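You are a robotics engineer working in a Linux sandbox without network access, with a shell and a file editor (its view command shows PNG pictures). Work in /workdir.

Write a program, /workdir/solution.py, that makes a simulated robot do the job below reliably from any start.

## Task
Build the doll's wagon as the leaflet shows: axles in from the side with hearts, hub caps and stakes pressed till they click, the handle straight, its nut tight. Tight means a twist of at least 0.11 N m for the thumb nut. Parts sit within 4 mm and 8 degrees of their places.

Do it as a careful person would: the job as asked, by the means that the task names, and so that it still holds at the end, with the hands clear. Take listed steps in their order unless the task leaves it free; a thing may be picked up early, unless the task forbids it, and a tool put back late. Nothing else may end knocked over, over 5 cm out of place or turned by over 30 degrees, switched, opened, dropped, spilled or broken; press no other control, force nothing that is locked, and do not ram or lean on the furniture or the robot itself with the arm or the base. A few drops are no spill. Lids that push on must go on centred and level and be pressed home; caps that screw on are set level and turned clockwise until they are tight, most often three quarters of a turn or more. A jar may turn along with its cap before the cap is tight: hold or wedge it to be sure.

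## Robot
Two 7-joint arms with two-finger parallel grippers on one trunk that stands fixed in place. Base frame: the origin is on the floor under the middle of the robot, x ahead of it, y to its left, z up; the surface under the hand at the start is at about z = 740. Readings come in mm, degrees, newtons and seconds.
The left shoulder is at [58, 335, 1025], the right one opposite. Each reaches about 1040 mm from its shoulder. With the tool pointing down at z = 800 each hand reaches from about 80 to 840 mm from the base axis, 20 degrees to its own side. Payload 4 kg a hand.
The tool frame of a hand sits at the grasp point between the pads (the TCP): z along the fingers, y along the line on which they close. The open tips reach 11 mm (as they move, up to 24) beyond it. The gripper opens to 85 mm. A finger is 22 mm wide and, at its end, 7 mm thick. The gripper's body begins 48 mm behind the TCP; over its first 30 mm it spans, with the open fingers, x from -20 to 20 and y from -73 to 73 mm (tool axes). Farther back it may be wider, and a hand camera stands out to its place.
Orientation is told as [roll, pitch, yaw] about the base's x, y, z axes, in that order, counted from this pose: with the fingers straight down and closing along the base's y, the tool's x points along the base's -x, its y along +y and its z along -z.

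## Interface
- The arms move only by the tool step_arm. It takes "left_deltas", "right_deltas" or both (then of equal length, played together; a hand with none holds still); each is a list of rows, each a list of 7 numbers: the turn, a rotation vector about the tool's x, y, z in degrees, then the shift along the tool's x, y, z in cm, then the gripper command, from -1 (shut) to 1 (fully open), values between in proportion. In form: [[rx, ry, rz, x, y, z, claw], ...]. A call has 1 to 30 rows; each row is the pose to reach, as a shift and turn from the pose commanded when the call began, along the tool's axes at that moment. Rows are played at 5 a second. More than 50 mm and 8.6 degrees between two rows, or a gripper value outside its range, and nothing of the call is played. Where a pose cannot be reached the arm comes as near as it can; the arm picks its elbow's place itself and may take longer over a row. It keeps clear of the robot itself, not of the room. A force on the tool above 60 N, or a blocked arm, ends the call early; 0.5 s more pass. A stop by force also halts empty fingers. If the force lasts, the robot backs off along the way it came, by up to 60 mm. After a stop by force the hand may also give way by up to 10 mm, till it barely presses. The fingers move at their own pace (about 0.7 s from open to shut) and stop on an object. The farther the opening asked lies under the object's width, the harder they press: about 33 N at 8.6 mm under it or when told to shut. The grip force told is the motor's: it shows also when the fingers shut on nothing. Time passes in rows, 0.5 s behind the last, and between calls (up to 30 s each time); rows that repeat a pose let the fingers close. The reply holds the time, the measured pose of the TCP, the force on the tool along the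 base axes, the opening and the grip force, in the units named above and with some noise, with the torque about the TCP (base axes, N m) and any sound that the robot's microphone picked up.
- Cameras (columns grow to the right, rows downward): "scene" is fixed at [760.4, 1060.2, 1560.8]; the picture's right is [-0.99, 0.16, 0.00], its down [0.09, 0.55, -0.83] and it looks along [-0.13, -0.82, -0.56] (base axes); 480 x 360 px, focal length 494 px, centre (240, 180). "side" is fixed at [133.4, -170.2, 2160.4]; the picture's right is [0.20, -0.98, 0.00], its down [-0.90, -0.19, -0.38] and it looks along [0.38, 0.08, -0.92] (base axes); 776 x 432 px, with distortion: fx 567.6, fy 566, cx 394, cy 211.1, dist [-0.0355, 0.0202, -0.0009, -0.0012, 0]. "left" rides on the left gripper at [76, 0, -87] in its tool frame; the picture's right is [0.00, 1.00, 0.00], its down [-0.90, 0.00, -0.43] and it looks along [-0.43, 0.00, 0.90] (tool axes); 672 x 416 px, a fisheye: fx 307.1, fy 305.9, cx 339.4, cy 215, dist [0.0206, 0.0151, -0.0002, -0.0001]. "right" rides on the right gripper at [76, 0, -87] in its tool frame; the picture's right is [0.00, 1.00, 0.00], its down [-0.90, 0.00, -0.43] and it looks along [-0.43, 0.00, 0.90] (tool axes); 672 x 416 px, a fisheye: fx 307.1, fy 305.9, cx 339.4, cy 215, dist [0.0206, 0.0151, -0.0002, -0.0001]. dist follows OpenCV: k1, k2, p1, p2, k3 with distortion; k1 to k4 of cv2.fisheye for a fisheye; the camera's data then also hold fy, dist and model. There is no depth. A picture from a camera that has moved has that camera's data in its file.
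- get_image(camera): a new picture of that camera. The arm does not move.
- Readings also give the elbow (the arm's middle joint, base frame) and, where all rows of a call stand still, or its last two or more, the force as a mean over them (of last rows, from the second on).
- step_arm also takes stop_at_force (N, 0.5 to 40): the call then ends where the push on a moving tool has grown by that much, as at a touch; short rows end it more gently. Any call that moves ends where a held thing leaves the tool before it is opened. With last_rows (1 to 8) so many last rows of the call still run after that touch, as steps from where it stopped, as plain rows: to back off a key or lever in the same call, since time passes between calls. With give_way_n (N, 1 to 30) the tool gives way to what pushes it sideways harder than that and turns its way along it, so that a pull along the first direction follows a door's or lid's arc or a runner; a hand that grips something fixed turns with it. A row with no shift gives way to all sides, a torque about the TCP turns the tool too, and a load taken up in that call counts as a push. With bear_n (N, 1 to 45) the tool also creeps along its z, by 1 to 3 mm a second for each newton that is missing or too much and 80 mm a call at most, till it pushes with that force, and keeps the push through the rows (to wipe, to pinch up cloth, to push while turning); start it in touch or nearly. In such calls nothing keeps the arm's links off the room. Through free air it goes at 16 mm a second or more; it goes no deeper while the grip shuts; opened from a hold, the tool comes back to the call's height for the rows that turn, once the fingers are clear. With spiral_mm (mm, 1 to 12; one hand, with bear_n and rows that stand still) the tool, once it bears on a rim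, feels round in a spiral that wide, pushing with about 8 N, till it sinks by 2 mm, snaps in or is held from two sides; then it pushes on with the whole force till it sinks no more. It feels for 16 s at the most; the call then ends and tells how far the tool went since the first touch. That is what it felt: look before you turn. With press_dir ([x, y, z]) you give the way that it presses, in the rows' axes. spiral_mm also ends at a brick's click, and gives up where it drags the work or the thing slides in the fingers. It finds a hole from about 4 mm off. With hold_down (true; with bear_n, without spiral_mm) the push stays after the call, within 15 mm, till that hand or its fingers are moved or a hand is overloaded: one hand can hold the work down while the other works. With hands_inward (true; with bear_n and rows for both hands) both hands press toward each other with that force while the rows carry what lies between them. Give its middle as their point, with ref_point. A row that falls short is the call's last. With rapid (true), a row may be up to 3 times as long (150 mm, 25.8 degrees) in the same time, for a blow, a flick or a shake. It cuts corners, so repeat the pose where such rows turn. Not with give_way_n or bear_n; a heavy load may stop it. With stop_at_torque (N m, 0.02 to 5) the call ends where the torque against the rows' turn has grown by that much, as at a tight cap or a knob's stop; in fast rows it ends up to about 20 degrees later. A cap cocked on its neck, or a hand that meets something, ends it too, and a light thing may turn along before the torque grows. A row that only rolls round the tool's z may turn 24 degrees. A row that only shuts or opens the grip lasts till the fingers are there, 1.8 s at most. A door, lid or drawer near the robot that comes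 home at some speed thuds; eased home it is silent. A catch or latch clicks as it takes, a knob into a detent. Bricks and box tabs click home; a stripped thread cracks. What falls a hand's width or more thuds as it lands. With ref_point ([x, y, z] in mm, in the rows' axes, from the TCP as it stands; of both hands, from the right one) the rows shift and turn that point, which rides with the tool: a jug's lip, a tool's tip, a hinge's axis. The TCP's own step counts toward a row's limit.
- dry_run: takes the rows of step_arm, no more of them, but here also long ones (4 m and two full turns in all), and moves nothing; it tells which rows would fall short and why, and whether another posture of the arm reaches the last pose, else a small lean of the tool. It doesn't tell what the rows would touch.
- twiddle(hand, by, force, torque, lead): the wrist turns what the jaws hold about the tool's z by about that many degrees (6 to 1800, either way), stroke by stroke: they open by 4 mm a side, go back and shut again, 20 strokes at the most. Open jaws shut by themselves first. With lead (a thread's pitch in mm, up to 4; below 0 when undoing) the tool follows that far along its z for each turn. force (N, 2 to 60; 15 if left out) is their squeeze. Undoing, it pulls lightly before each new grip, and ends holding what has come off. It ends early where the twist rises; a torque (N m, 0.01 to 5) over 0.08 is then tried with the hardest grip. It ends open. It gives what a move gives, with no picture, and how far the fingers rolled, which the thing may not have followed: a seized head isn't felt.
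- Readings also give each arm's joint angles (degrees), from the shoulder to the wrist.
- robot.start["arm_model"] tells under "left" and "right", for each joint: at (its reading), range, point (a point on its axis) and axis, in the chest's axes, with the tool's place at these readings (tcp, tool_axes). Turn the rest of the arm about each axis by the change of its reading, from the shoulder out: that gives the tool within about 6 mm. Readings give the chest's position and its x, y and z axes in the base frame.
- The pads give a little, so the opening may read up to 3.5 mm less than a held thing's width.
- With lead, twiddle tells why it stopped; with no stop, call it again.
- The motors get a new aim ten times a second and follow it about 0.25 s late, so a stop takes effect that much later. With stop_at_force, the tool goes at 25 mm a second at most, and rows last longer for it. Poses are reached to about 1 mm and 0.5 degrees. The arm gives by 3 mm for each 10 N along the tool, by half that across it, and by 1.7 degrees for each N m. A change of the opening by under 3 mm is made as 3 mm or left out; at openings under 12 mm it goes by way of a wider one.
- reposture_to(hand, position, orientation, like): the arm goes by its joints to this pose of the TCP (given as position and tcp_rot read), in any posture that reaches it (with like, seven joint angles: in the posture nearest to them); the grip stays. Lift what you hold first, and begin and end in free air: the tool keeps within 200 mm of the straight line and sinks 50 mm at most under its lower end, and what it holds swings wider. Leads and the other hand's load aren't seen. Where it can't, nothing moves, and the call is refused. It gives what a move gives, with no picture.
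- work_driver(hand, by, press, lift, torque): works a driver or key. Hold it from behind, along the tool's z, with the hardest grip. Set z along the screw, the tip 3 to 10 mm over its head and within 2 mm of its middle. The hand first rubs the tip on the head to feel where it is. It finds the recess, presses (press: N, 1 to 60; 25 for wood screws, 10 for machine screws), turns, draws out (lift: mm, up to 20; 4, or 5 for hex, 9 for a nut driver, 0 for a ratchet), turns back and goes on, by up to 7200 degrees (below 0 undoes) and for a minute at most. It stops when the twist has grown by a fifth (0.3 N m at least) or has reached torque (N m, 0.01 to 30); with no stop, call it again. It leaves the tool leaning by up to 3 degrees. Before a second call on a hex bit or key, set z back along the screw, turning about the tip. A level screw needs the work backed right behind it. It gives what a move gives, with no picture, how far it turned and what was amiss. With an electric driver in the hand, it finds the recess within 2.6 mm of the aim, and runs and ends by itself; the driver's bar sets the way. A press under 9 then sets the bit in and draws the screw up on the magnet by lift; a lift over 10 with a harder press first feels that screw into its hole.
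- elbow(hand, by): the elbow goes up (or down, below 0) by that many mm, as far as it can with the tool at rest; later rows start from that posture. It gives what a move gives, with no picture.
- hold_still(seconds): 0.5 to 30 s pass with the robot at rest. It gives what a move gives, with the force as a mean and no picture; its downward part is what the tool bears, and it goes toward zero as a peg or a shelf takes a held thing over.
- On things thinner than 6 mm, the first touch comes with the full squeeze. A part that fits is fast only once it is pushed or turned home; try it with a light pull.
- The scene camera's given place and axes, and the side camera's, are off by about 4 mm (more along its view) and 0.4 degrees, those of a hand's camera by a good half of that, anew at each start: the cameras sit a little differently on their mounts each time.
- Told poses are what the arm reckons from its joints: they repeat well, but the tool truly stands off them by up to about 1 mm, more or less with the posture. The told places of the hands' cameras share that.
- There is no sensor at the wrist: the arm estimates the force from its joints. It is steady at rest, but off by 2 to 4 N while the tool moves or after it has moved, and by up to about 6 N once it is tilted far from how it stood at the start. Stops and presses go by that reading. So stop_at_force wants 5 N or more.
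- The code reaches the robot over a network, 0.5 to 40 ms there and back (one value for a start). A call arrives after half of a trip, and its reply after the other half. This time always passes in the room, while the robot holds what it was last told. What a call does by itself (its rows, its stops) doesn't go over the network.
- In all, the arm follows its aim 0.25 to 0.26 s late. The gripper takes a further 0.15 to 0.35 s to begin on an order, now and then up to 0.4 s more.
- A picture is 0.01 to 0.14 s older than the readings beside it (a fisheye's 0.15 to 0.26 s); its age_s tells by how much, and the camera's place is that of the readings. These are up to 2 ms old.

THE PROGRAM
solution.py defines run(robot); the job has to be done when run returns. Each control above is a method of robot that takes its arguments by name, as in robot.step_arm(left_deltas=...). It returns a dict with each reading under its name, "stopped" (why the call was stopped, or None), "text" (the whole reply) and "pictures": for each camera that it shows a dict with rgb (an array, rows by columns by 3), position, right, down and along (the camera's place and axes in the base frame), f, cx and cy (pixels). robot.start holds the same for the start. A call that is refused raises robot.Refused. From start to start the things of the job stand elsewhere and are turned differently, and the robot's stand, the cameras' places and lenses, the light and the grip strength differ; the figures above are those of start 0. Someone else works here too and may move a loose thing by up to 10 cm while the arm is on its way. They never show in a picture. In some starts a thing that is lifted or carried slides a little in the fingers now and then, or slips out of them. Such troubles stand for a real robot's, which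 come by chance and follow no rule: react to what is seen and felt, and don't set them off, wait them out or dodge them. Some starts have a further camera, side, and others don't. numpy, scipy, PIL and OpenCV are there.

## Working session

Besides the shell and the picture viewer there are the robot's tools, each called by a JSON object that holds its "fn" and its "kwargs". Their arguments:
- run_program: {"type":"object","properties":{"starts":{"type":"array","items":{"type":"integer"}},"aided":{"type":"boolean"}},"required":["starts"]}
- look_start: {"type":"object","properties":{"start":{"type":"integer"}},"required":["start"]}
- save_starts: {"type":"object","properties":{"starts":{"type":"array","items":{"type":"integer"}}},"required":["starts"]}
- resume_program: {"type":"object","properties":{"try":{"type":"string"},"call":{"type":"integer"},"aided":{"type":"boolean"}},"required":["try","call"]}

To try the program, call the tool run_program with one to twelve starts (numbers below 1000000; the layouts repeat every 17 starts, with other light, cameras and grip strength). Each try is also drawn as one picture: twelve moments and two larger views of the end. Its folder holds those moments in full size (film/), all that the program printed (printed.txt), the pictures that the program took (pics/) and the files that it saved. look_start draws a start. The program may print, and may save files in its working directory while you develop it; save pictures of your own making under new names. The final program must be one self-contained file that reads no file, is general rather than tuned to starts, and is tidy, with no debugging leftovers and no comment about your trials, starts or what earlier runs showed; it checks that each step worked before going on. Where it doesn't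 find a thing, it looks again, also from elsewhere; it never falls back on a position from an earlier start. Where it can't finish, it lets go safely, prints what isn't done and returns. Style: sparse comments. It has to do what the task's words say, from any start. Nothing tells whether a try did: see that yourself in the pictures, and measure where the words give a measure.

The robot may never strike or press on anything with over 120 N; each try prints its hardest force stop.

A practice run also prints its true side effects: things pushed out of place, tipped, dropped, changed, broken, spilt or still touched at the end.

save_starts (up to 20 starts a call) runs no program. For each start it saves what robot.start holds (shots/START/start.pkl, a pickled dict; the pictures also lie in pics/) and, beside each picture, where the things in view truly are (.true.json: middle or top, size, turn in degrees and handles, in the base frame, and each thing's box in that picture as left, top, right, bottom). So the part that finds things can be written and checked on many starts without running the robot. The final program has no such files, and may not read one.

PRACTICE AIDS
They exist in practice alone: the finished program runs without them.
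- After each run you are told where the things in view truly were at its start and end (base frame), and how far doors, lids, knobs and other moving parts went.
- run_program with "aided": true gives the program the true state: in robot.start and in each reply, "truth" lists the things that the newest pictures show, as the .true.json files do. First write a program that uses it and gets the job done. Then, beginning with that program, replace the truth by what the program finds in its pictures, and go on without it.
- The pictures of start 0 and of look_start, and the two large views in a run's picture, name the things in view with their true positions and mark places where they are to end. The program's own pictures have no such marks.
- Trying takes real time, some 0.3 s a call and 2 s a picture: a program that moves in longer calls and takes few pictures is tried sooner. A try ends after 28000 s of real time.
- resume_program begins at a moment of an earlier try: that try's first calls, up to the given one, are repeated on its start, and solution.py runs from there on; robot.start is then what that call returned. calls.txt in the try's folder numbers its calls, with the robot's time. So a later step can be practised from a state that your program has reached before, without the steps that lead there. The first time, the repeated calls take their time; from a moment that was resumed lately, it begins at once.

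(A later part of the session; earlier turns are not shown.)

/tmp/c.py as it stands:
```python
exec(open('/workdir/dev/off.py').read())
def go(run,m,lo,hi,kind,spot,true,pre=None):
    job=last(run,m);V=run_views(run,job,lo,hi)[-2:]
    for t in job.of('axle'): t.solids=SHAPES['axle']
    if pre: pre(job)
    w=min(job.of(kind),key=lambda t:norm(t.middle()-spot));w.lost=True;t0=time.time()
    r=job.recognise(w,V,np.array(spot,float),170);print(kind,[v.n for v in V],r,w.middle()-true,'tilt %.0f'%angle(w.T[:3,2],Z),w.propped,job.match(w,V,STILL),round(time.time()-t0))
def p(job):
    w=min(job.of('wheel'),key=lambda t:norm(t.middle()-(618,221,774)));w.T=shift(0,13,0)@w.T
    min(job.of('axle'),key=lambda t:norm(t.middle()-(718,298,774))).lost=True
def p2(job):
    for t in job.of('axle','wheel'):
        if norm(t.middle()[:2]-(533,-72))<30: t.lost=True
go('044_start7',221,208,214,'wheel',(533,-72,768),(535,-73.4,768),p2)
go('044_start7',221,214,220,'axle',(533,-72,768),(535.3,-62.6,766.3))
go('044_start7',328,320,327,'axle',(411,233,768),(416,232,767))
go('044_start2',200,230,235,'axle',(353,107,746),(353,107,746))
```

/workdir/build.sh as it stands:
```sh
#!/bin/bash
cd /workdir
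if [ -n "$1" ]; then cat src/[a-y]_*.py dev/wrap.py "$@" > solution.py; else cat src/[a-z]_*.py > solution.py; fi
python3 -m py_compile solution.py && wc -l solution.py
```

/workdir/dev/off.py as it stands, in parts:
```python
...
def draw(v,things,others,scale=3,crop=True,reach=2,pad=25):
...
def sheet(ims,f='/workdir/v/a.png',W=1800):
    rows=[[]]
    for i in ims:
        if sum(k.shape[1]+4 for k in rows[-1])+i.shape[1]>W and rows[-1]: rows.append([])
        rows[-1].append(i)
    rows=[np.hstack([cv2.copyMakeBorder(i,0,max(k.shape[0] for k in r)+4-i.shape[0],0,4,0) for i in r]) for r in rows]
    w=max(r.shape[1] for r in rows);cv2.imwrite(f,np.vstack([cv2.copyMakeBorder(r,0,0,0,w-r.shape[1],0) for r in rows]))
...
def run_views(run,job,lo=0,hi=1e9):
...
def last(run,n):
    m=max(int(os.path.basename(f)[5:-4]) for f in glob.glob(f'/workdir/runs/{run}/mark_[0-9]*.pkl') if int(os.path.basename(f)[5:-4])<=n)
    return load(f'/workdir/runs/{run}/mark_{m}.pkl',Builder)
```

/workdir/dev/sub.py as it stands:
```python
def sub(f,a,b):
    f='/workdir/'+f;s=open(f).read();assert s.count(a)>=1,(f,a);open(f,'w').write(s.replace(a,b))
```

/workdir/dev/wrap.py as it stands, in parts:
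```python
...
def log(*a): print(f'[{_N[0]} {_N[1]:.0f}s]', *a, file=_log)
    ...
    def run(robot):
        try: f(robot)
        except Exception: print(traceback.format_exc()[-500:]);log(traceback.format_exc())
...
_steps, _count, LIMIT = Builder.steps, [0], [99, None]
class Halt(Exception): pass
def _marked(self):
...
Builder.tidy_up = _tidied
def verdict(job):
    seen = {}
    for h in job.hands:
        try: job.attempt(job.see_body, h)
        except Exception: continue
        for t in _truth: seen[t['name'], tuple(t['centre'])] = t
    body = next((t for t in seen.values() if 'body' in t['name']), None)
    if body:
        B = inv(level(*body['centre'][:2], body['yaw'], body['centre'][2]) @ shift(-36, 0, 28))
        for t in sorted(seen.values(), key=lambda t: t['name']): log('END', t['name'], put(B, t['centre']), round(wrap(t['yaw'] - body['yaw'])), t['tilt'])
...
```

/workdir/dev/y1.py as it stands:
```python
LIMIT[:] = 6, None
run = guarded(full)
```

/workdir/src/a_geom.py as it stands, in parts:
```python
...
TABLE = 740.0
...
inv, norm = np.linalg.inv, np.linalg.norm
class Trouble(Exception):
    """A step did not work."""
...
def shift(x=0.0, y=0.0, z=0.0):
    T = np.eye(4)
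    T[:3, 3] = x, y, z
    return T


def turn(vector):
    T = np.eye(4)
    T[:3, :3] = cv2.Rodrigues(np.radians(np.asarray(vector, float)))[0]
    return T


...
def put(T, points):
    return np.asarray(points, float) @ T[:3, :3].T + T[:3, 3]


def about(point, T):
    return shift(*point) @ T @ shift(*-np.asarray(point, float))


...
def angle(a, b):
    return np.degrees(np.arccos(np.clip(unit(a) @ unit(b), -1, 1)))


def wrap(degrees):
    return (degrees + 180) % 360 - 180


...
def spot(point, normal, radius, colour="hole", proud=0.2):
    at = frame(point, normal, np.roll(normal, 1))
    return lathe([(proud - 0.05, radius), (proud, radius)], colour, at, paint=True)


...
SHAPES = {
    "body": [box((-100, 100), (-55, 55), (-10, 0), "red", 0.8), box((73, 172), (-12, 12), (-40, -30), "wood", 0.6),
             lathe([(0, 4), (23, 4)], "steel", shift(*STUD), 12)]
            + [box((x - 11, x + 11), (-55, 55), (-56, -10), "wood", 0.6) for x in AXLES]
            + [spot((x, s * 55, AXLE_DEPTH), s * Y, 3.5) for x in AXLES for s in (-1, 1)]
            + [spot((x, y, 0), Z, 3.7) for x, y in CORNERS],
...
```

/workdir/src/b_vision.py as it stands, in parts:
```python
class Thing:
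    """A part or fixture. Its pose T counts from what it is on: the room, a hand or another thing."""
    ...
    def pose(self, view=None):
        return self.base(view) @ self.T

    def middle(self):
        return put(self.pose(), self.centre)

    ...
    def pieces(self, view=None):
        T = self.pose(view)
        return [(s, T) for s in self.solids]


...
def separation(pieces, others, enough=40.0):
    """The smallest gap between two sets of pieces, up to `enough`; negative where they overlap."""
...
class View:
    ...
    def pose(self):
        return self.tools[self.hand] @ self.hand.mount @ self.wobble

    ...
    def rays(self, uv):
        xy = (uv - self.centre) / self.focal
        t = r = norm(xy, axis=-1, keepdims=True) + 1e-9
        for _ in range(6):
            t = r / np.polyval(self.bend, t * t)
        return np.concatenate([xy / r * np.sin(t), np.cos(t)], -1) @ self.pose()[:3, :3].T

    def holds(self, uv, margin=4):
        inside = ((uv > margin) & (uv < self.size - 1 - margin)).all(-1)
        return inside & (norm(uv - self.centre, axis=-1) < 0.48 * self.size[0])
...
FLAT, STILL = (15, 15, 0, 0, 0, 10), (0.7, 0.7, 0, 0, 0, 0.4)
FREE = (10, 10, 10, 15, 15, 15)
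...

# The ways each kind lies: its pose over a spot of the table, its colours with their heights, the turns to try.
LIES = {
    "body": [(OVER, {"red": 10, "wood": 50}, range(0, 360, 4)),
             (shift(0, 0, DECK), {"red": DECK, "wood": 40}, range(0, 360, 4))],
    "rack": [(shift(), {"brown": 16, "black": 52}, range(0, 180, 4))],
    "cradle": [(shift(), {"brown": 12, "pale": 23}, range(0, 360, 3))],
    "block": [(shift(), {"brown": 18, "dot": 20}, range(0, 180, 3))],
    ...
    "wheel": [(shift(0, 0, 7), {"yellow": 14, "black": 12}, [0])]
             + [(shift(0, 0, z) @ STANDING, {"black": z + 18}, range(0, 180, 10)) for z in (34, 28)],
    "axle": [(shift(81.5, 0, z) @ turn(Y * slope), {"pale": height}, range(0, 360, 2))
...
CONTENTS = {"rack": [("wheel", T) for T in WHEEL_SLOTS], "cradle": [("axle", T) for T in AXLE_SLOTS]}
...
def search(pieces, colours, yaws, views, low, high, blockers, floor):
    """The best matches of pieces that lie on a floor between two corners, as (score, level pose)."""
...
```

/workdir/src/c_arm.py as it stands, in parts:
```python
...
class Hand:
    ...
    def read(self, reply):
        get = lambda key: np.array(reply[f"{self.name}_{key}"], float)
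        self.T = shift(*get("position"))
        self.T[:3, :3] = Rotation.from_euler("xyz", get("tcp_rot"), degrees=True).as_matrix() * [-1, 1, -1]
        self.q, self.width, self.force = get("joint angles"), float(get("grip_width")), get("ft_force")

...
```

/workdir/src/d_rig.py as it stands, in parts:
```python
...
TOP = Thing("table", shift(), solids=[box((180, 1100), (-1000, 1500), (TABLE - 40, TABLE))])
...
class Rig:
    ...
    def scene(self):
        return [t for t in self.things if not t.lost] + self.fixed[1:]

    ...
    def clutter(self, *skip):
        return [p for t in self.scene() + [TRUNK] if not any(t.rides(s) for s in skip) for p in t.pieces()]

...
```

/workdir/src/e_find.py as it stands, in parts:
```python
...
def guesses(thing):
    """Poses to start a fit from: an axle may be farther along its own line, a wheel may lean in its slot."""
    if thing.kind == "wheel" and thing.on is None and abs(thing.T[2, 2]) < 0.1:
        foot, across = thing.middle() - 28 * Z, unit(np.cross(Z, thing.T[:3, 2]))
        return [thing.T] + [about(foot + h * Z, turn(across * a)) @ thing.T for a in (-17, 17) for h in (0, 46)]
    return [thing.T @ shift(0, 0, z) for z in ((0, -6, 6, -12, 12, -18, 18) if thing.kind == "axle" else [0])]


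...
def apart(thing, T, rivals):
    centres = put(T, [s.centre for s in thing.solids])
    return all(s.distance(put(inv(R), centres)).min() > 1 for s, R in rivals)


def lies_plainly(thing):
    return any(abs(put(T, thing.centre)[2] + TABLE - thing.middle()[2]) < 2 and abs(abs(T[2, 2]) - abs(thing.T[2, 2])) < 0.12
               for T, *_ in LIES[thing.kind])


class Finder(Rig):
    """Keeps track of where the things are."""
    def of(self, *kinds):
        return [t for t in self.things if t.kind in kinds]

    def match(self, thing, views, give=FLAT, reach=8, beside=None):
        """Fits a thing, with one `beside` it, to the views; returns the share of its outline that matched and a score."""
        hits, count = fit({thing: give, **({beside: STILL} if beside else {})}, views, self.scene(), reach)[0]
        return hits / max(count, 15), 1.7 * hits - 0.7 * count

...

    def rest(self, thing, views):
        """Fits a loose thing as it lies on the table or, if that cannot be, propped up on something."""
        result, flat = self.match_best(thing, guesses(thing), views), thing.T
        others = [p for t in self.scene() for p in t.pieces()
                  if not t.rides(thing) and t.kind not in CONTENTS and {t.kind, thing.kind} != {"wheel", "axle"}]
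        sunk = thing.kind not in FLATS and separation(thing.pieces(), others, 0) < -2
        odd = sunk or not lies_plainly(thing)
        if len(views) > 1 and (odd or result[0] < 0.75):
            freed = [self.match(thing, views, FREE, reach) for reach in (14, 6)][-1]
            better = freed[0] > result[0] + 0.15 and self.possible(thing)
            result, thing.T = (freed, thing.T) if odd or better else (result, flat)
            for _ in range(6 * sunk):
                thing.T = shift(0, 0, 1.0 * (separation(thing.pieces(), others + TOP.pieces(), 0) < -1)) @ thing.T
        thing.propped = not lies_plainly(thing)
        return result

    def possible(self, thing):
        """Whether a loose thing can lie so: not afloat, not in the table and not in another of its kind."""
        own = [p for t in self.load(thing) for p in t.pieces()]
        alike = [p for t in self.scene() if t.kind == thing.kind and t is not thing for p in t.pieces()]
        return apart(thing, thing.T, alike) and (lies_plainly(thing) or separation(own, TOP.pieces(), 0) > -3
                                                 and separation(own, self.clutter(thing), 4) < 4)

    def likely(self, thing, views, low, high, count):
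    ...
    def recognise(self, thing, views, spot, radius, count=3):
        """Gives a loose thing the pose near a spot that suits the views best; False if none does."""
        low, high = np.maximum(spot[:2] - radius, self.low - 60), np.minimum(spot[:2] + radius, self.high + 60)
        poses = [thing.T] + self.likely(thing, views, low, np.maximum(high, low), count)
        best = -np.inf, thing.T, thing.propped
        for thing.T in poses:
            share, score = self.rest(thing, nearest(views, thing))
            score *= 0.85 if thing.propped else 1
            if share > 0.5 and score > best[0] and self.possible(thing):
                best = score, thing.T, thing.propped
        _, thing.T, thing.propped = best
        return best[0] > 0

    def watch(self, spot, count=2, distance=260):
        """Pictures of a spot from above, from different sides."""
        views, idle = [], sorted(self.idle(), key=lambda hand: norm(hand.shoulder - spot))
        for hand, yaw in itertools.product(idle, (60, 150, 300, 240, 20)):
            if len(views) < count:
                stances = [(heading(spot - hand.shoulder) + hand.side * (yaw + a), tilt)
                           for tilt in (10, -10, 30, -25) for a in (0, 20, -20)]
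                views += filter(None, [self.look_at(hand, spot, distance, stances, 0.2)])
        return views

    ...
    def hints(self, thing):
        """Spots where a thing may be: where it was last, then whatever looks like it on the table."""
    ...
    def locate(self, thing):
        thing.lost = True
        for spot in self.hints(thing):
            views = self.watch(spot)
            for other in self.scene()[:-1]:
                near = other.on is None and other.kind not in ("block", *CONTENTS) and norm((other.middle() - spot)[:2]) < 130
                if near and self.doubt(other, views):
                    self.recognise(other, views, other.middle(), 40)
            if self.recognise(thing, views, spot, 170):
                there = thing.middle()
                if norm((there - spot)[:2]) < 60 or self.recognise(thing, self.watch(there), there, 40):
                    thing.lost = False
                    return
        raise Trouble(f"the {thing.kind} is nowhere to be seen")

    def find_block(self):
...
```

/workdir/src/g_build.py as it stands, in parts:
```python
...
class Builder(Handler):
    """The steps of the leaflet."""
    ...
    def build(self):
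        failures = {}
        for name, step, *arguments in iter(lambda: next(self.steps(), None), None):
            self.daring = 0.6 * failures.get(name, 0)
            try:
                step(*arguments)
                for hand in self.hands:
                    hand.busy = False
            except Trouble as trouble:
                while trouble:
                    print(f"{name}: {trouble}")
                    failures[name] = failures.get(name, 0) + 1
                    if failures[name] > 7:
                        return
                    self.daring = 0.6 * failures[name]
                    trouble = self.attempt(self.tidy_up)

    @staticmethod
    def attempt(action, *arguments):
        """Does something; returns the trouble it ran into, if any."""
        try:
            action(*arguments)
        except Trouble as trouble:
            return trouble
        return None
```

```bash
cd /workdir && cat > /tmp/d.py <<'E'
exec(open('/workdir/dev/off.py').read())
CASES=(('045_start9',119,121,131,(483.8,-16.2)),('045_start11',121,123,133,(529,-41.3)),('045_start16',149,151,164,(480,20)),('045_start0',156,158,165,(470,60)))
def case(run,m,lo,hi,spot):
    job=last(run,m);V=run_views(run,job,lo,hi)[-2:]
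    for t in job.things: t.solids=SHAPES[t.kind]
    job.body.T=job.places['axles']
    import subprocess,re
    s=subprocess.run(f"./lg {run} 'take left axle' 2>/dev/null| head -1",shell=True,capture_output=True,text=True).stdout
    p=np.array(re.search(r'axle \[([^\]]*)\]',s).group(1).split(),float)
    a=min(job.of('axle'),key=lambda t:norm(t.middle()-p));a.lost=True
    # the wheel that is gone
    sc={w:job.match(Thing('wheel',w.T),[],STILL) if 0 else 0 for w in job.of('wheel')}
    s=subprocess.run(f"./lg {run} 'wheel_on_axle wheel' 2>/dev/null| head -1",shell=True,capture_output=True,text=True).stdout
    return job,V,a,s
if __name__=='__main__':
  for c in CASES:
    job,V,a,s=case(*c);print(c[0],s.strip())
    w=Thing('wheel',shift(*c[4],800));w.lost=True;job.things.append(w);spot=np.array([*c[4],750.])
    for i,lie in enumerate(LIES['wheel']):
        T,colours,yaws=lie
        for score,P in itertools.islice(search([(s,T) for s in w.solids],colours,yaws,V,spot[:2]-170,spot[:2]+170,job.scene(),0),3):
            w.T=P@T;r=job.rest(w,V);print('  ',i,round(score,2),P[:2,3],'->',w.middle().round(),'tilt',round(angle(w.T[:3,2],Z)),np.round(r,2),job.possible(w))
    t0=time.time();print('  axle',job.recognise(a,V,spot,170),a.middle(),angle(a.T[:3,2],Z),job.match(a,V,STILL),time.time()-t0)
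E
python3 /tmp/d.py 2>&1 | cut -c1-170
```

```text
045_start9 
   0 0.33 [473.8   7.8] -> [473.  10. 747.] tilt 0 [   0.23 -149.7 ] True
   0 0.11 [471.8  25.8] -> [471.  21. 747.] tilt 0 [   0.22 -165.3 ] True
   0 0.08 [491.8   5.8] -> [489.   4. 747.] tilt 0 [   0.08 -285.4 ] True
   1 0.69 [471.8  21.8] -> [471.  16. 762.] tilt 109 [  0.88 233.1 ] False
   1 0.5 [455.8  11.8] -> [456.  13. 774.] tilt 90 [  0.33 -12.4 ] True
   1 0.46 [615.8 139.8] -> [609. 143. 779.] tilt 90 [ 0.38 -2.5 ] False
   2 0.71 [469.8  21.8] -> [471.  16. 762.] tilt 109 [  0.88 233.1 ] False
   2 0.49 [453.8  11.8] -> [455.  13. 768.] tilt 90 [  0.34 -10.6 ] True
   2 0.47 [619.8 143.8] -> [612. 152. 773.] tilt 90 [ 0.37 -4.6 ] True
  axle True [462.66  38.92 764.32] 77.00000000002728 (np.float64(0.7588652482269503), np.float64(166.40000000000003)) 3.5635852813720703
045_start11 
   0 0.33 [531.    2.7] -> [531.   4. 747.] tilt 0 [   0.19 -187.1 ] True
   0 0.09 [555.    4.7] -> [556.   3. 758.] tilt 16 [   0.15 -227.  ] True
   0 0.07 [515.   -7.3] -> [514.  -8. 747.] tilt 0 [   0.07 -292.9 ] True
   1 0.72 [531.   12.7] -> [530.   7. 763.] tilt 110 [  0.88 295.5 ] False
   1 0.46 [513.    6.7] -> [522.   5. 777.] tilt 103 [  0.25 -65.6 ] False
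   1 0.44 [549.   16.7] -> [536.  18. 774.] tilt 78 [0.46 8.9 ] True
   2 0.74 [531.   14.7] -> [530.   7. 763.] tilt 110 [  0.88 295.5 ] False
   2 0.46 [513.    8.7] -> [527.   7. 769.] tilt 105 [  0.35 -28.  ] False
   2 0.44 [549.   18.7] -> [535.  22. 771.] tilt 76 [0.42 1.1 ] True
  axle True [529.55  23.07 765.67] 77.00000000002726 (np.float64(0.797153024911032), np.float64(184.10000000000002)) 3.0100531578063965
045_start16 
   0 0.37 [534.  28.] -> [534.  31. 747.] tilt 0 [   0.18 -193.7 ] True
   0 0.07 [518.  18.] -> [520.  20. 747.] tilt 0 [   0.08 -273.6 ] True
   0 0.06 [552.  22.] -> [553.  19. 747.] tilt 0 [   0.09 -263.4 ] True
   1 0.66 [532.  36.] -> [534.  33. 762.] tilt 110 [  0.9 319.1] False
   1 0.47 [550.  34.] -> [546.  38. 770.] tilt 87 [  0.27 -28.2 ] False
   1 0.45 [514.  32.] -> [529.  32. 771.] tilt 104 [  0.32 -41.1 ] False
   2 0.69 [534.  38.] -> [534.  33. 762.] tilt 110 [  0.9 319.1] False
   2 0.5 [516.  34.] -> [534.  32. 763.] tilt 110 [  0.93 352.  ] False
   2 0.45 [552.  36.] -> [553.  40. 772.] tilt 78 [  0.34 -13.8 ] False
  axle True [534.31  44.1  745.93] 92.29999999999498 (np.float64(0.6468401486988847), np.float64(107.50000000000003)) 2.9095423221588135
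045_start0 
   0 0.18 [496.  58.] -> [499.  69. 769.] tilt 90 [ 0.89 86.6 ] True
   0 0.17 [498.  76.] -> [500.  75. 771.] tilt 7 [   0.17 -178.8 ] False
   0 0.06 [478.  56.] -> [489.  53. 756.] tilt 40 [   0.14 -166.  ] False
   1 0.74 [502.  66.] -> [499.  69. 770.] tilt 90 [ 0.89 86.6 ] True
   1 0.48 [520.  64.] -> [508.  59. 787.] tilt 95 [  0.33 -25.7 ] False
   1 0.47 [542. 118.] -> [530. 120. 773.] tilt 64 [  0.22 -25.  ] False
   2 0.77 [504.  68.] -> [499.  69. 770.] tilt 90 [ 0.89 86.6 ] True
   2 0.5 [484.  68.] -> [499.  69. 770.] tilt 90 [ 0.89 86.6 ] True
   2 0.49 [542. 120.] -> [531. 129. 763.] tilt 65 [ 0.4 -1.7] False
  axle True [499.28  72.61 761.  ] 90.00000000000013 (np.float64(0.5504587155963303), np.float64(51.400000000000006)) 2.8306660652160645
```

```bash
cd /workdir && cat > /tmp/e.py <<'E'
__name__='x';exec(open('/tmp/d.py').read())
ims=[]
for c in CASES[:3]:
    job,V,a,s=case(*c)
    w=Thing('wheel',shift(*c[4],800));w.lost=True;job.things.append(w);spot=np.array([*c[4],750.])
    T,colours,yaws=LIES['wheel'][1]
    score,P=next(search([(s,T) for s in w.solids],colours,yaws,V,spot[:2]-170,spot[:2]+170,job.scene(),0))
    w.T=P@T;job.rest(w,V);print(w.middle(),job.match(w,V,FREE),w.middle(),separation(w.pieces(),TOP.pieces(),9))
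    ims+=[draw(v,[w],job.scene(),4) for v in V]
sheet(ims,W=1500)
E
python3 /tmp/e.py; ./lg 045_start11 'recognise (wheel|axle)' | head; ./lg 045_start16 'recognise (wheel|axle)' | head;  ./lg 045_start12 'recognise (wheel|axle)' | head
```

```text
[471.41  15.83 762.23] (np.float64(0.875), np.float64(233.10000000000002)) [471.41  15.84 762.2 ] -6.048285012701626
[530.39   7.18 763.22] (np.float64(0.8790322580645161), np.float64(295.5)) [530.39   7.19 763.2 ] -4.98851769283533
[534.03  32.53 762.48] (np.float64(0.9031413612565445), np.float64(319.1)) [534.03  32.53 762.43] -5.724676740544396
[133 298s] fit#18 recognise wheel FAIL moved [0. 0. 0.] at [529. -41.3 856.9] true-[ 1 47 -89] tilt70
[161 347s] fit#19 recognise wheel ok moved [ 235.9 -636.8 -82.9] at [ 765. -678.1 774. ] true-[-235 684 -6] tilt70
[170 372s] fit#20 recognise wheel FAIL moved [0. 0. 0.] at [ 765. -678.1 774. ] true-[-235 684 -6] tilt70
[178 387s] fit#22 recognise wheel FAIL moved [0. 0. 0.] at [ 765. -678.1 774. ] true-[-235 684 -6] tilt70
[188 407s] fit#23 recognise wheel FAIL moved [0. 0. 0.] at [ 765. -678.1 774. ] true-[-235 684 -6] tilt70
[198 427s] fit#24 recognise wheel FAIL moved [0. 0. 0.] at [ 765. -678.1 774. ] true-[-235 684 -6] tilt70
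[227 476s] fit#25 recognise wheel FAIL moved [0. 0. 0.] at [ 765. -678.1 774. ] true-[-235 684 -6] tilt70
[235 499s] fit#26 recognise wheel FAIL moved [0. 0. 0.] at [ 765. -678.1 774. ] true-[-235 684 -6] tilt70
[244 514s] fit#27 recognise wheel FAIL moved [0. 0. 0.] at [ 765. -678.1 774. ] true-[-235 684 -6] tilt70
[251 526s] fit#28 recognise wheel FAIL moved [0. 0. 0.] at [ 765. -678.1 774. ] true-[-235 684 -6] tilt70
[164 349s] fit#20 recognise wheel FAIL moved [0. 0. 0.] at [531. -22.7 855.9] true-[ 3 56 -88] tilt110
[193 395s] fit#21 recognise wheel FAIL moved [0. 0. 0.] at [531. -22.7 855.9] true-[ 3 56 -88] tilt110
[202 421s] fit#23 recognise wheel FAIL moved [0. 0. 0.] at [531. -22.7 855.9] true-[ 3 56 -88] tilt110
[211 438s] fit#24 recognise wheel FAIL moved [0. 0. 0.] at [531. -22.7 855.9] true-[ 3 56 -88] tilt110
[218 450s] fit#26 recognise wheel ok propped moved [-26.8 216.7 -89. ] at [504.3 194. 766.9] true-[-43 48 7] tilt90
[224 461s] fit#27 recognise wheel ok moved [ 0.1 10. 1.1] at [504.3 204. 768. ] true-[-43 38 6] tilt90
[232 473s] fit#29 recognise axle ok moved [ 2.8 6.5 -89.5] at [533.6 47.3 764.3] true-[0 0 1] tilt78
[323 659s] fit#44 recognise wheel ok moved [-3.1 -1.1 15.8] at [550.3 -25.8 768. ] true-[0 1 0] tilt90
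[332 678s] fit#47 recognise axle ok moved [ -0. 2.3 -18.7] at [553.3 38.6 745.4] true-[ 0 -5 21] tilt88
[372 759s] fit#54 recognise wheel ok moved [ 5.2 86. 0. ] at [555.4 60.9 768. ] true-[0 1 0] tilt90
[154 340s] fit#19 recognise wheel ok moved [ 47.8 79.9 -89.1] at [555.6 62.4 768. ] true-[ 1 -1 0] tilt86
[162 356s] fit#20 recognise wheel ok moved [0.6 0.7 0. ] at [556.2 63.2 768. ] true-[ 1 -2 0] tilt86
[168 368s] fit#22 recognise axle ok moved [ 52.1 25.1 -90.4] at [548.3 70. 764.3] true-[0 0 1] tilt78
```

View /workdir/v/a.png

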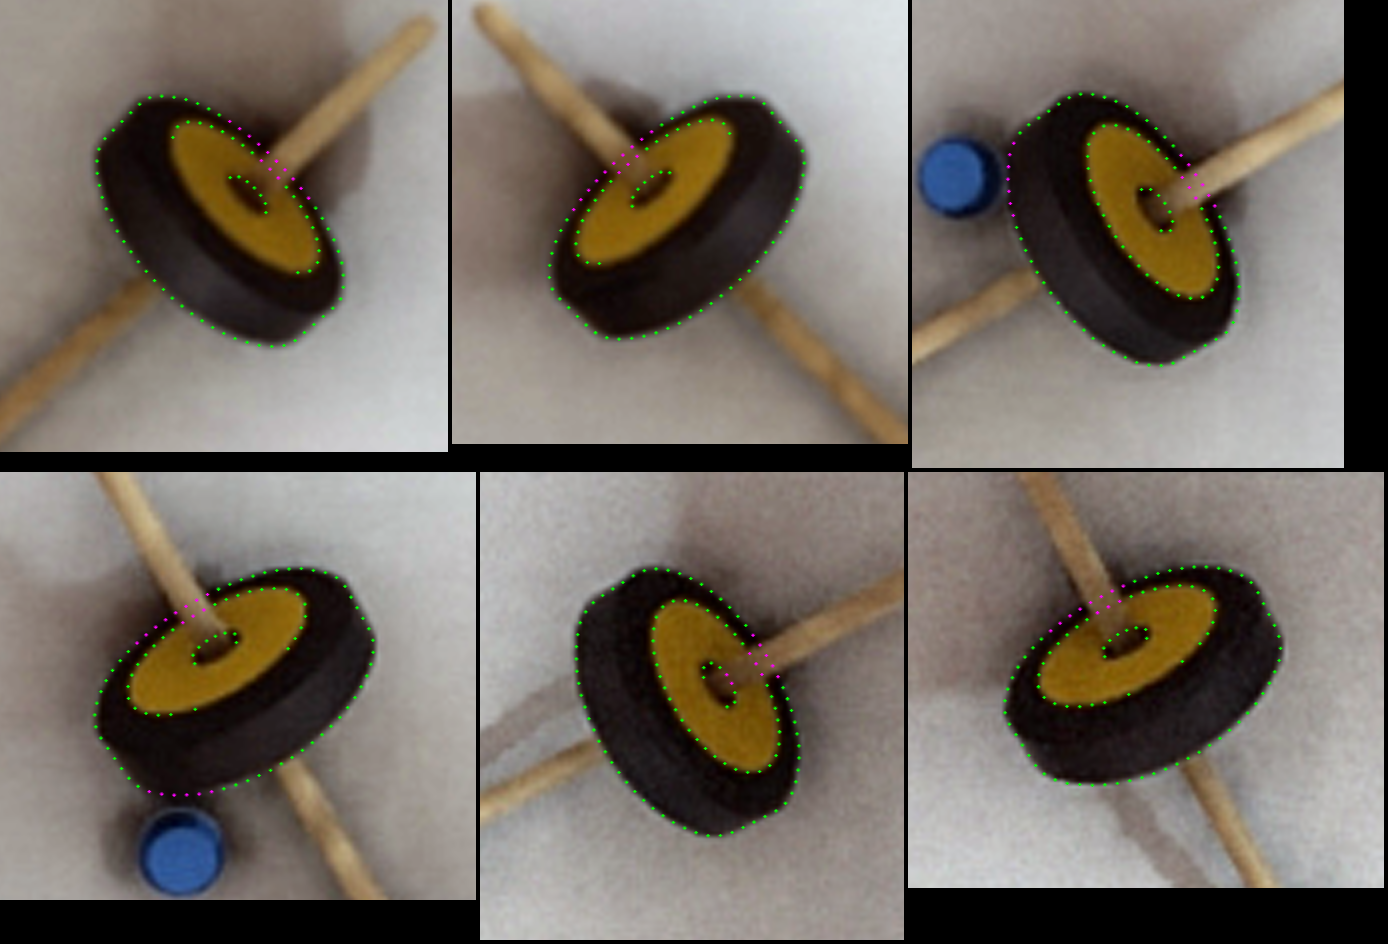

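```bash
cd /workdir && cat > /tmp/s.py <<'E'
exec(open('dev/sub.py').read())
f='src/e_find.py'
sub(f,'''def lies_plainly(thing):
    return any(abs(put(T, thing.centre)[2] + TABLE - thing.middle()[2]) < 2 and abs(abs(T[2, 2]) - abs(thing.T[2, 2])) < 0.12
               for T, *_ in LIES[thing.kind])


''','')
sub(f,'''    def rest(self, thing, views):
''','''    def lies_plainly(self, thing):
        stored = any(separation(thing.pieces(), t.pieces(), 2) < 2 for t in self.of(*CONTENTS))
        lies = LIES[thing.kind][:-1 if thing.kind in ("wheel", "axle") and not stored else None]
        return any(abs(put(T, thing.centre)[2] + TABLE - thing.middle()[2]) < 2
                   and abs(abs(T[2, 2]) - abs(thing.T[2, 2])) < 0.12 for T, *_ in lies)

    def rest(self, thing, views):
''')
sub(f,'''        odd = sunk or not lies_plainly(thing)
''','''        odd = sunk or not self.lies_plainly(thing)
''')
sub(f,'''            better = freed[0] > result[0] + 0.15 and self.possible(thing)
            result, thing.T = (freed, thing.T) if odd or better else (result, flat)
            for _ in range(6 * sunk):
                thing.T = shift(0, 0, 1.0 * (separation(thing.pieces(), others + TOP.pieces(), 0) < -1)) @ thing.T
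        thing.propped = not lies_plainly(thing)
''','''            for _ in range(6):
                thing.T = shift(0, 0, separation(thing.pieces(), others * sunk + TOP.pieces(), 0) < -1) @ thing.T
            better = freed[0] > result[0] + 0.15 and self.possible(thing)
            result, thing.T = (freed, thing.T) if odd or better else (result, flat)
        thing.propped = not self.lies_plainly(thing)
''')
sub(f,'''        return apart(thing, thing.T, alike) and (lies_plainly(thing) or separation(own, TOP.pieces(), 0) > -3
                                                 and separation(own, self.clutter(thing), 4) < 4)
''','''        rests = separation(own, TOP.pieces(), 0) > -3 and separation(own, self.clutter(thing) + self.bed(thing), 4) < 4
        return apart(thing, thing.T, alike) and (rests or self.lies_plainly(thing))
''')
sub(f,'self.clutter(thing) + self.bed(thing), 4)','self.clutter(thing) + TOP.pieces() * (thing.kind == "wheel"), 4)')
sub(f,'''            if share > 0.5 and score > best[0] and self.possible(thing):''','''            if share > (0.62 if thing.kind == "wheel" else 0.5) and score > best[0] and self.possible(thing):''')
sub(f,'''        """Pictures of a spot from above, from different sides."""''','''        """Pictures of a spot from different sides: one from above, then aslant."""''')
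sub(f,'''                           for tilt in (10, -10, 30, -25) for a in (0, 20, -20)]''','''                           for tilt in ((-12, -22, 0, 30) if views else (10, -10, 30, -25)) for a in (0, 20, -20)]''')
sub(f,'''        thing.lost = True
        for spot in self.hints(thing):''','''        thing.lost, last = True, thing.T
        for spot in self.hints(thing):''')
sub(f,'''                    return
        raise Trouble(f"the {thing.kind} is nowhere to be seen")''','''                    return
        thing.T = last
        raise Trouble(f"the {thing.kind} is nowhere to be seen")''')
sub('src/b_vision.py','for z in (34, 28)],','for z in (28, 34)],')
sub('src/b_vision.py','''# The ways each kind lies: its pose over a spot of the table, its colours with their heights, the turns to try.
''','''# The ways each kind lies: its pose over a spot of the table, its colours with their heights, the turns to try.
# An axle's second way is with a wheel on it; the last way of a wheel or an axle is in its holder.
''')
g='src/g_build.py'
sub(g,'''            try:
                step(*arguments)
                for hand in self.hands:
                    hand.busy = False
            except Trouble as trouble:
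                while trouble:
                    print(f"{name}: {trouble}")
                    failures[name] = failures.get(name, 0) + 1
                    if failures[name] > 7:
                        return
                    self.daring = 0.6 * failures[name]
                    trouble = self.attempt(self.tidy_up)
''','''            trouble = self.attempt(step, *arguments)
            for hand in self.hands:
                hand.busy &= bool(trouble)
            while trouble:
                print(f"{name}: {trouble}")
                failures[name] = failures.get(name, 0) + 1
                if failures[name] > 7:
                    return
                self.daring = 0.6 * failures[name]
                trouble = self.attempt(self.tidy_up)
''')
sub(g,'''        except Trouble as trouble:
            return trouble
        return None''','''        except Exception as trouble:
            return trouble
        return None''')
sub('dev/wrap.py','class Halt(Exception)','class Halt(BaseException)')
sub('dev/wrap.py','''def verdict(job):''','''_attempt = Builder.attempt
def _att(action, *a):
    t = _attempt(action, *a)
    if t and not isinstance(t, Trouble): s = ''.join(traceback.format_exception(t)); log('TROUBLE EXC', s); print(s[-400:])
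    return t
Builder.attempt = staticmethod(_att)
def verdict(job):''')
E
python3 /tmp/s.py; grep -n lies_plainly src/*.py | cut -c1-120; python3 /tmp/d.py 2>&1 | cut -c1-170 | grep -v '^   0'
```

```text
src/e_find.py:71:    def lies_plainly(self, thing):
src/e_find.py:83:        odd = sunk or not self.lies_plainly(thing)
src/e_find.py:90:        thing.propped = not self.lies_plainly(thing)
src/e_find.py:98:        return apart(thing, thing.T, alike) and (rests or self.lies_plainly(thing))
045_start9 
   1 0.71 [469.8  21.8] -> [471.  16. 767.] tilt 109 [  0.88 233.1 ] True
   1 0.49 [453.8  11.8] -> [455.  13. 768.] tilt 90 [  0.34 -10.6 ] True
Traceback (most recent call last):
  File "/tmp/d.py", line 22, in <module>
    w.T=P@T;r=job.rest(w,V);print('  ',i,round(score,2),P[:2,3],'->',w.middle().round(),'tilt',round(angle(w.T[:3,2],Z)),np.round(r,2),job.possible(w))
              ~~~~~~~~^^^^^
  File "lib", line 975, in rest
TypeError: can't multiply sequence by non-int of type 'numpy.bool'
```

```bash
cd /workdir && cat > /tmp/s.py <<'E'
exec(open('dev/sub.py').read())
f='src/e_find.py'
sub(f,'''            for _ in range(6):
                thing.T = shift(0, 0, separation(thing.pieces(), others * sunk + TOP.pieces(), 0) < -1) @ thing.T
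''','''            bed = TOP.pieces() + (others if sunk else [])
            for _ in range(6):
                thing.T = shift(0, 0, separation(thing.pieces(), bed, 0) < -1) @ thing.T
''')
E
python3 /tmp/s.py; cat > /tmp/e.py <<'E'
__name__='x';exec(open('/tmp/d.py').read())
for c in CASES:
    job,V,a,s=case(*c)
    w=Thing('wheel',shift(*c[4],850));w.lost=True;job.things.append(w);spot=np.array([*c[4],750.])
    t0=time.time();r=job.recognise(w,V,spot,170);print(c[0],'wheel',r,w.middle(),angle(w.T[:3,2],Z),w.propped,job.match(w,V,STILL),time.time()-t0);w.lost=False
    t0=time.time();print('  axle',job.recognise(a,V,spot,170),a.middle(),angle(a.T[:3,2],Z),a.propped,job.match(a,V,STILL),time.time()-t0,put(inv(a.pose()),w.middle()))
E
python3 /tmp/e.py 2>&1 | cut -c1-200
```

```text
045_start9 wheel True [471.41  15.82 767.33] 70.9529643327332 True (np.float64(0.8633333333333333), np.float64(230.3)) 1.6373176574707031
  axle True [462.66  38.92 764.32] 77.00000000002733 False (np.float64(0.9008264462809917), np.float64(201.2)) 3.2893900871276855 [  2.69   0.14 -56.44]
045_start11 wheel True [530.39   7.19 768.14] 70.42205316844463 True (np.float64(0.8903061224489796), np.float64(318.9)) 2.1230437755584717
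  axle True [530.14  10.55 766.18] 101.46243251610605 False (np.float64(0.756198347107438), np.float64(141.7)) 3.010321855545044 [ -1.18   0.06 -85.55]
045_start16 wheel True [534.03  32.53 767.45] 110.17138946950729 True (np.float64(0.9099756690997567), np.float64(348.09999999999997)) 2.0211548805236816
  axle True [533.86  34.84 765.79] 102.09592227828085 False (np.float64(0.7735042735042735), np.float64(143.9)) 2.775519847869873 [ -1.05   0.03 -84.48]
045_start0 wheel True [499.04  69.01 769.61] 90.20019842996513 False (np.float64(0.8652482269503546), np.float64(108.70000000000002)) 1.7936408519744873
  axle True [499.33  72.69 761.  ] 90.00000000000007 False (np.float64(0.6594594594594595), np.float64(77.9)) 2.847836494445801 [ -8.61  -0.93 -86.11]
```

```bash
cd /workdir && cat > /tmp/s.py <<'E'
exec(open('dev/sub.py').read())
f='src/e_find.py'
sub(f,'''        stored = any(separation(thing.pieces(), t.pieces(), 2) < 2 for t in self.of(*CONTENTS))
        lies = LIES[thing.kind][:-1 if thing.kind in ("wheel", "axle") and not stored else None]
''','''        holder = {"wheel": "rack", "axle": "cradle"}.get(thing.kind)
        out = any(separation(thing.pieces(), t.pieces(), 2) >= 2 for t in self.of(holder))
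        lies = LIES[thing.kind][:-1 if out else None]
''')
sub(f,'''    """Poses to start a fit from: an axle may be farther along its own line, a wheel may lean in its slot."""''',
'''    """Poses to start a fit from: a wheel may lean, an axle may be farther along its line or the other way round."""''')
sub(f,'''    return [thing.T @ shift(0, 0, z) for z in ((0, -6, 6, -12, 12, -18, 18) if thing.kind == "axle" else [0])]
''','''    if thing.kind != "axle":
        return [thing.T]
    ways = [thing.T] + [about(thing.middle(), turn(Z * 180)) @ thing.T] * (thing.on is None)
    return [T @ shift(0, 0, z) for T in ways for z in (0, -6, 6, -12, 12, -18, 18)]
''')
E
python3 /tmp/s.py; python3 /tmp/e.py 2>&1 | cut -c1-200; python3 /tmp/c.py | cut -c1-200
```

```text
045_start9 wheel True [471.41  15.82 767.33] 70.9529643327332 True (np.float64(0.8633333333333333), np.float64(230.3)) 1.5317490100860596
  axle True [462.66  38.92 764.32] 77.00000000002733 False (np.float64(0.9008264462809917), np.float64(201.2)) 4.900584697723389 [  2.69   0.14 -56.44]
045_start11 wheel True [530.39   7.19 768.14] 70.42205316844463 True (np.float64(0.8903061224489796), np.float64(318.9)) 2.060033082962036
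  axle True [529.64  22.6  762.83] 79.41799673661478 True (np.float64(0.9661016949152542), np.float64(222.39999999999998)) 4.478525876998901 [ -2.32  -0.05 -65.03]
045_start16 wheel True [534.03  32.53 767.45] 110.17138946950729 True (np.float64(0.9099756690997567), np.float64(348.09999999999997)) 1.9359123706817627
  axle True [533.57  46.04 764.55] 78.42307851171131 False (np.float64(0.9227467811158798), np.float64(202.4)) 4.355955123901367 [ -0.06  -0.02 -67.37]
045_start0 wheel True [499.04  69.01 769.61] 90.20019842996513 False (np.float64(0.8652482269503546), np.float64(108.70000000000002)) 1.850153923034668
  axle True [502.47  84.31 765.46] 87.78723636369565 True (np.float64(0.8128654970760234), np.float64(116.6)) 4.403334617614746 [ -3.51   0.15 -64.72]
wheel [211, 214] True [ 0.02  1.47 -0.19] tilt 91 False (np.float64(0.8879310344827587), np.float64(93.9)) 2
axle [217, 220] True [-0.16  0.09  0.48] tilt 77 False (np.float64(0.8164794007490637), np.float64(183.7)) 4
axle [324, 327] True [-0.56  0.56 -1.33] tilt 77 False (np.float64(0.8223938223938224), np.float64(180.79999999999998)) 5
axle [235] True [ 198.76 -257.18   38.  ] tilt 90 True (np.float64(0.6), np.float64(9.0)) 1
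```

```bash
cd /workdir && cat > /tmp/e2.py <<'E'
exec(open('/workdir/dev/off.py').read())
job=last('044_start2',200);V=run_views('044_start2',job,225,240);print([v.n for v in V])
sheet([np.clip(v.rgb[::-1,::-1,::-1]*190,0,255).astype(np.uint8) for v in V],W=1400)
E
python3 /tmp/e2.py; H=14 ./tr 044_start2 215 260
```

```text
[235]
223 TROUBLE the wheel is not on the axle build:1967 fit_axle:1674
223 > tidy_up
223 > set_down left axle [428.2 34.2 814.6]
235 fit#28 set_down axle on - q=0.98 ok moved [ 3.7 4.3 -0. ] [ 0. -0. 0.2] true-[-1 0 0] tilt92
235 > locate wheel [618. 220.5 774. ]
244 fit#29 doubt rack q=0.20 FAIL moved [ 0.2 -0. 0. ] [-0. 0. 0.3] 
244 fit#30 recognise rack FAIL moved [0. 0. 0.] at [590.9 259.1 748. ] 
244 fit#34 recognise wheel FAIL moved [0. 0. 0.] at [618. 220.5 774. ] true-[8 0 0] tilt107
```

```bash
cd /workdir && cat > /tmp/s.py <<'E'
exec(open('dev/sub.py').read())
f='src/e_find.py'
sub(f,'''        best = -np.inf, thing.T, thing.propped
''','''        least = 0.4 * thing.solids[0].radius
        best = least, thing.T, thing.propped
''')
sub(f,'''        return best[0] > 0
''','''        return best[0] > least
''')
E
python3 /tmp/s.py; ./build.sh dev/y1.py; python3 -c "import solution"; (W=200 ./mk 0 2 | tail -12); ./build.sh dev/y1.py
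```

```text
2179 solution.py
front axle: HANDS 3 ['fit_axle1711', 'push_home1729'] left [552. -17. 800.] [35. 53.  0. 69. -0. 58. 55.] [ 552. -141.  801.]
rear axle: HANDS 3 ['fit_axle1711', 'push_home1729'] left [428. -17. 800.] [43. 43.  0. 93. -0. 45. 47.] [ 428. -141.  801.]
0 left 0 relays 6 sim 1812 cpu 47
{'axles': (470, -150, 0), 'wheels': (470, -150, 180), 'upright': (500, -140, 80)}
front axle: HANDS 3 ['fit_axle1697', 'insert1594'] left [532. -56. 798.] [39. 54.  0. 67. -0. 59. 51.] [ 532. -181.  801.]
front axle: HANDS 3 ['fit_axle1697', 'insert1594'] left [532. -57. 798.] [39. 54.  0. 67. -0. 59. 51.] [ 532. -181.  801.]
front axle: HANDS 3 ['fit_axle1702', 'grip757'] left [532. -57. 798.] [39. 54.  0. 67. -0. 59. 51.] [ 532. -181.  801.]
front axle: HANDS 3 ['attempt2008', 'fit_axle1705'] left [532. -56. 798.] [39. 54.  0. 67. -0. 59. 51.] [ 532. -181.  801.]
front axle: HANDS 3 ['attempt2008', 'fit_axle1705'] left [532. -57. 798.] [39. 54.  0. 67. -0. 59. 51.] [ 532. -181.  801.]
front axle: HANDS 3 ['let_go1303', 'grip757'] left [532. -57. 798.] [39. 54.  0. 67. -0. 59. 51.] [ 532. -181.  801.]
front axle: HANDS 3 ['fit_axle1711', 'push_home1729'] left [532. -57. 800.] [39. 54.  0. 67. -0. 59. 51.] [ 532. -181.  801.]
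rear axle: HANDS 3 ['fit_axle1711', 'push_home1729'] left [408. -57. 800.] [48. 44.  0. 89. -0. 46. 42.] [ 408. -181.  801.]
2179 solution.py
```

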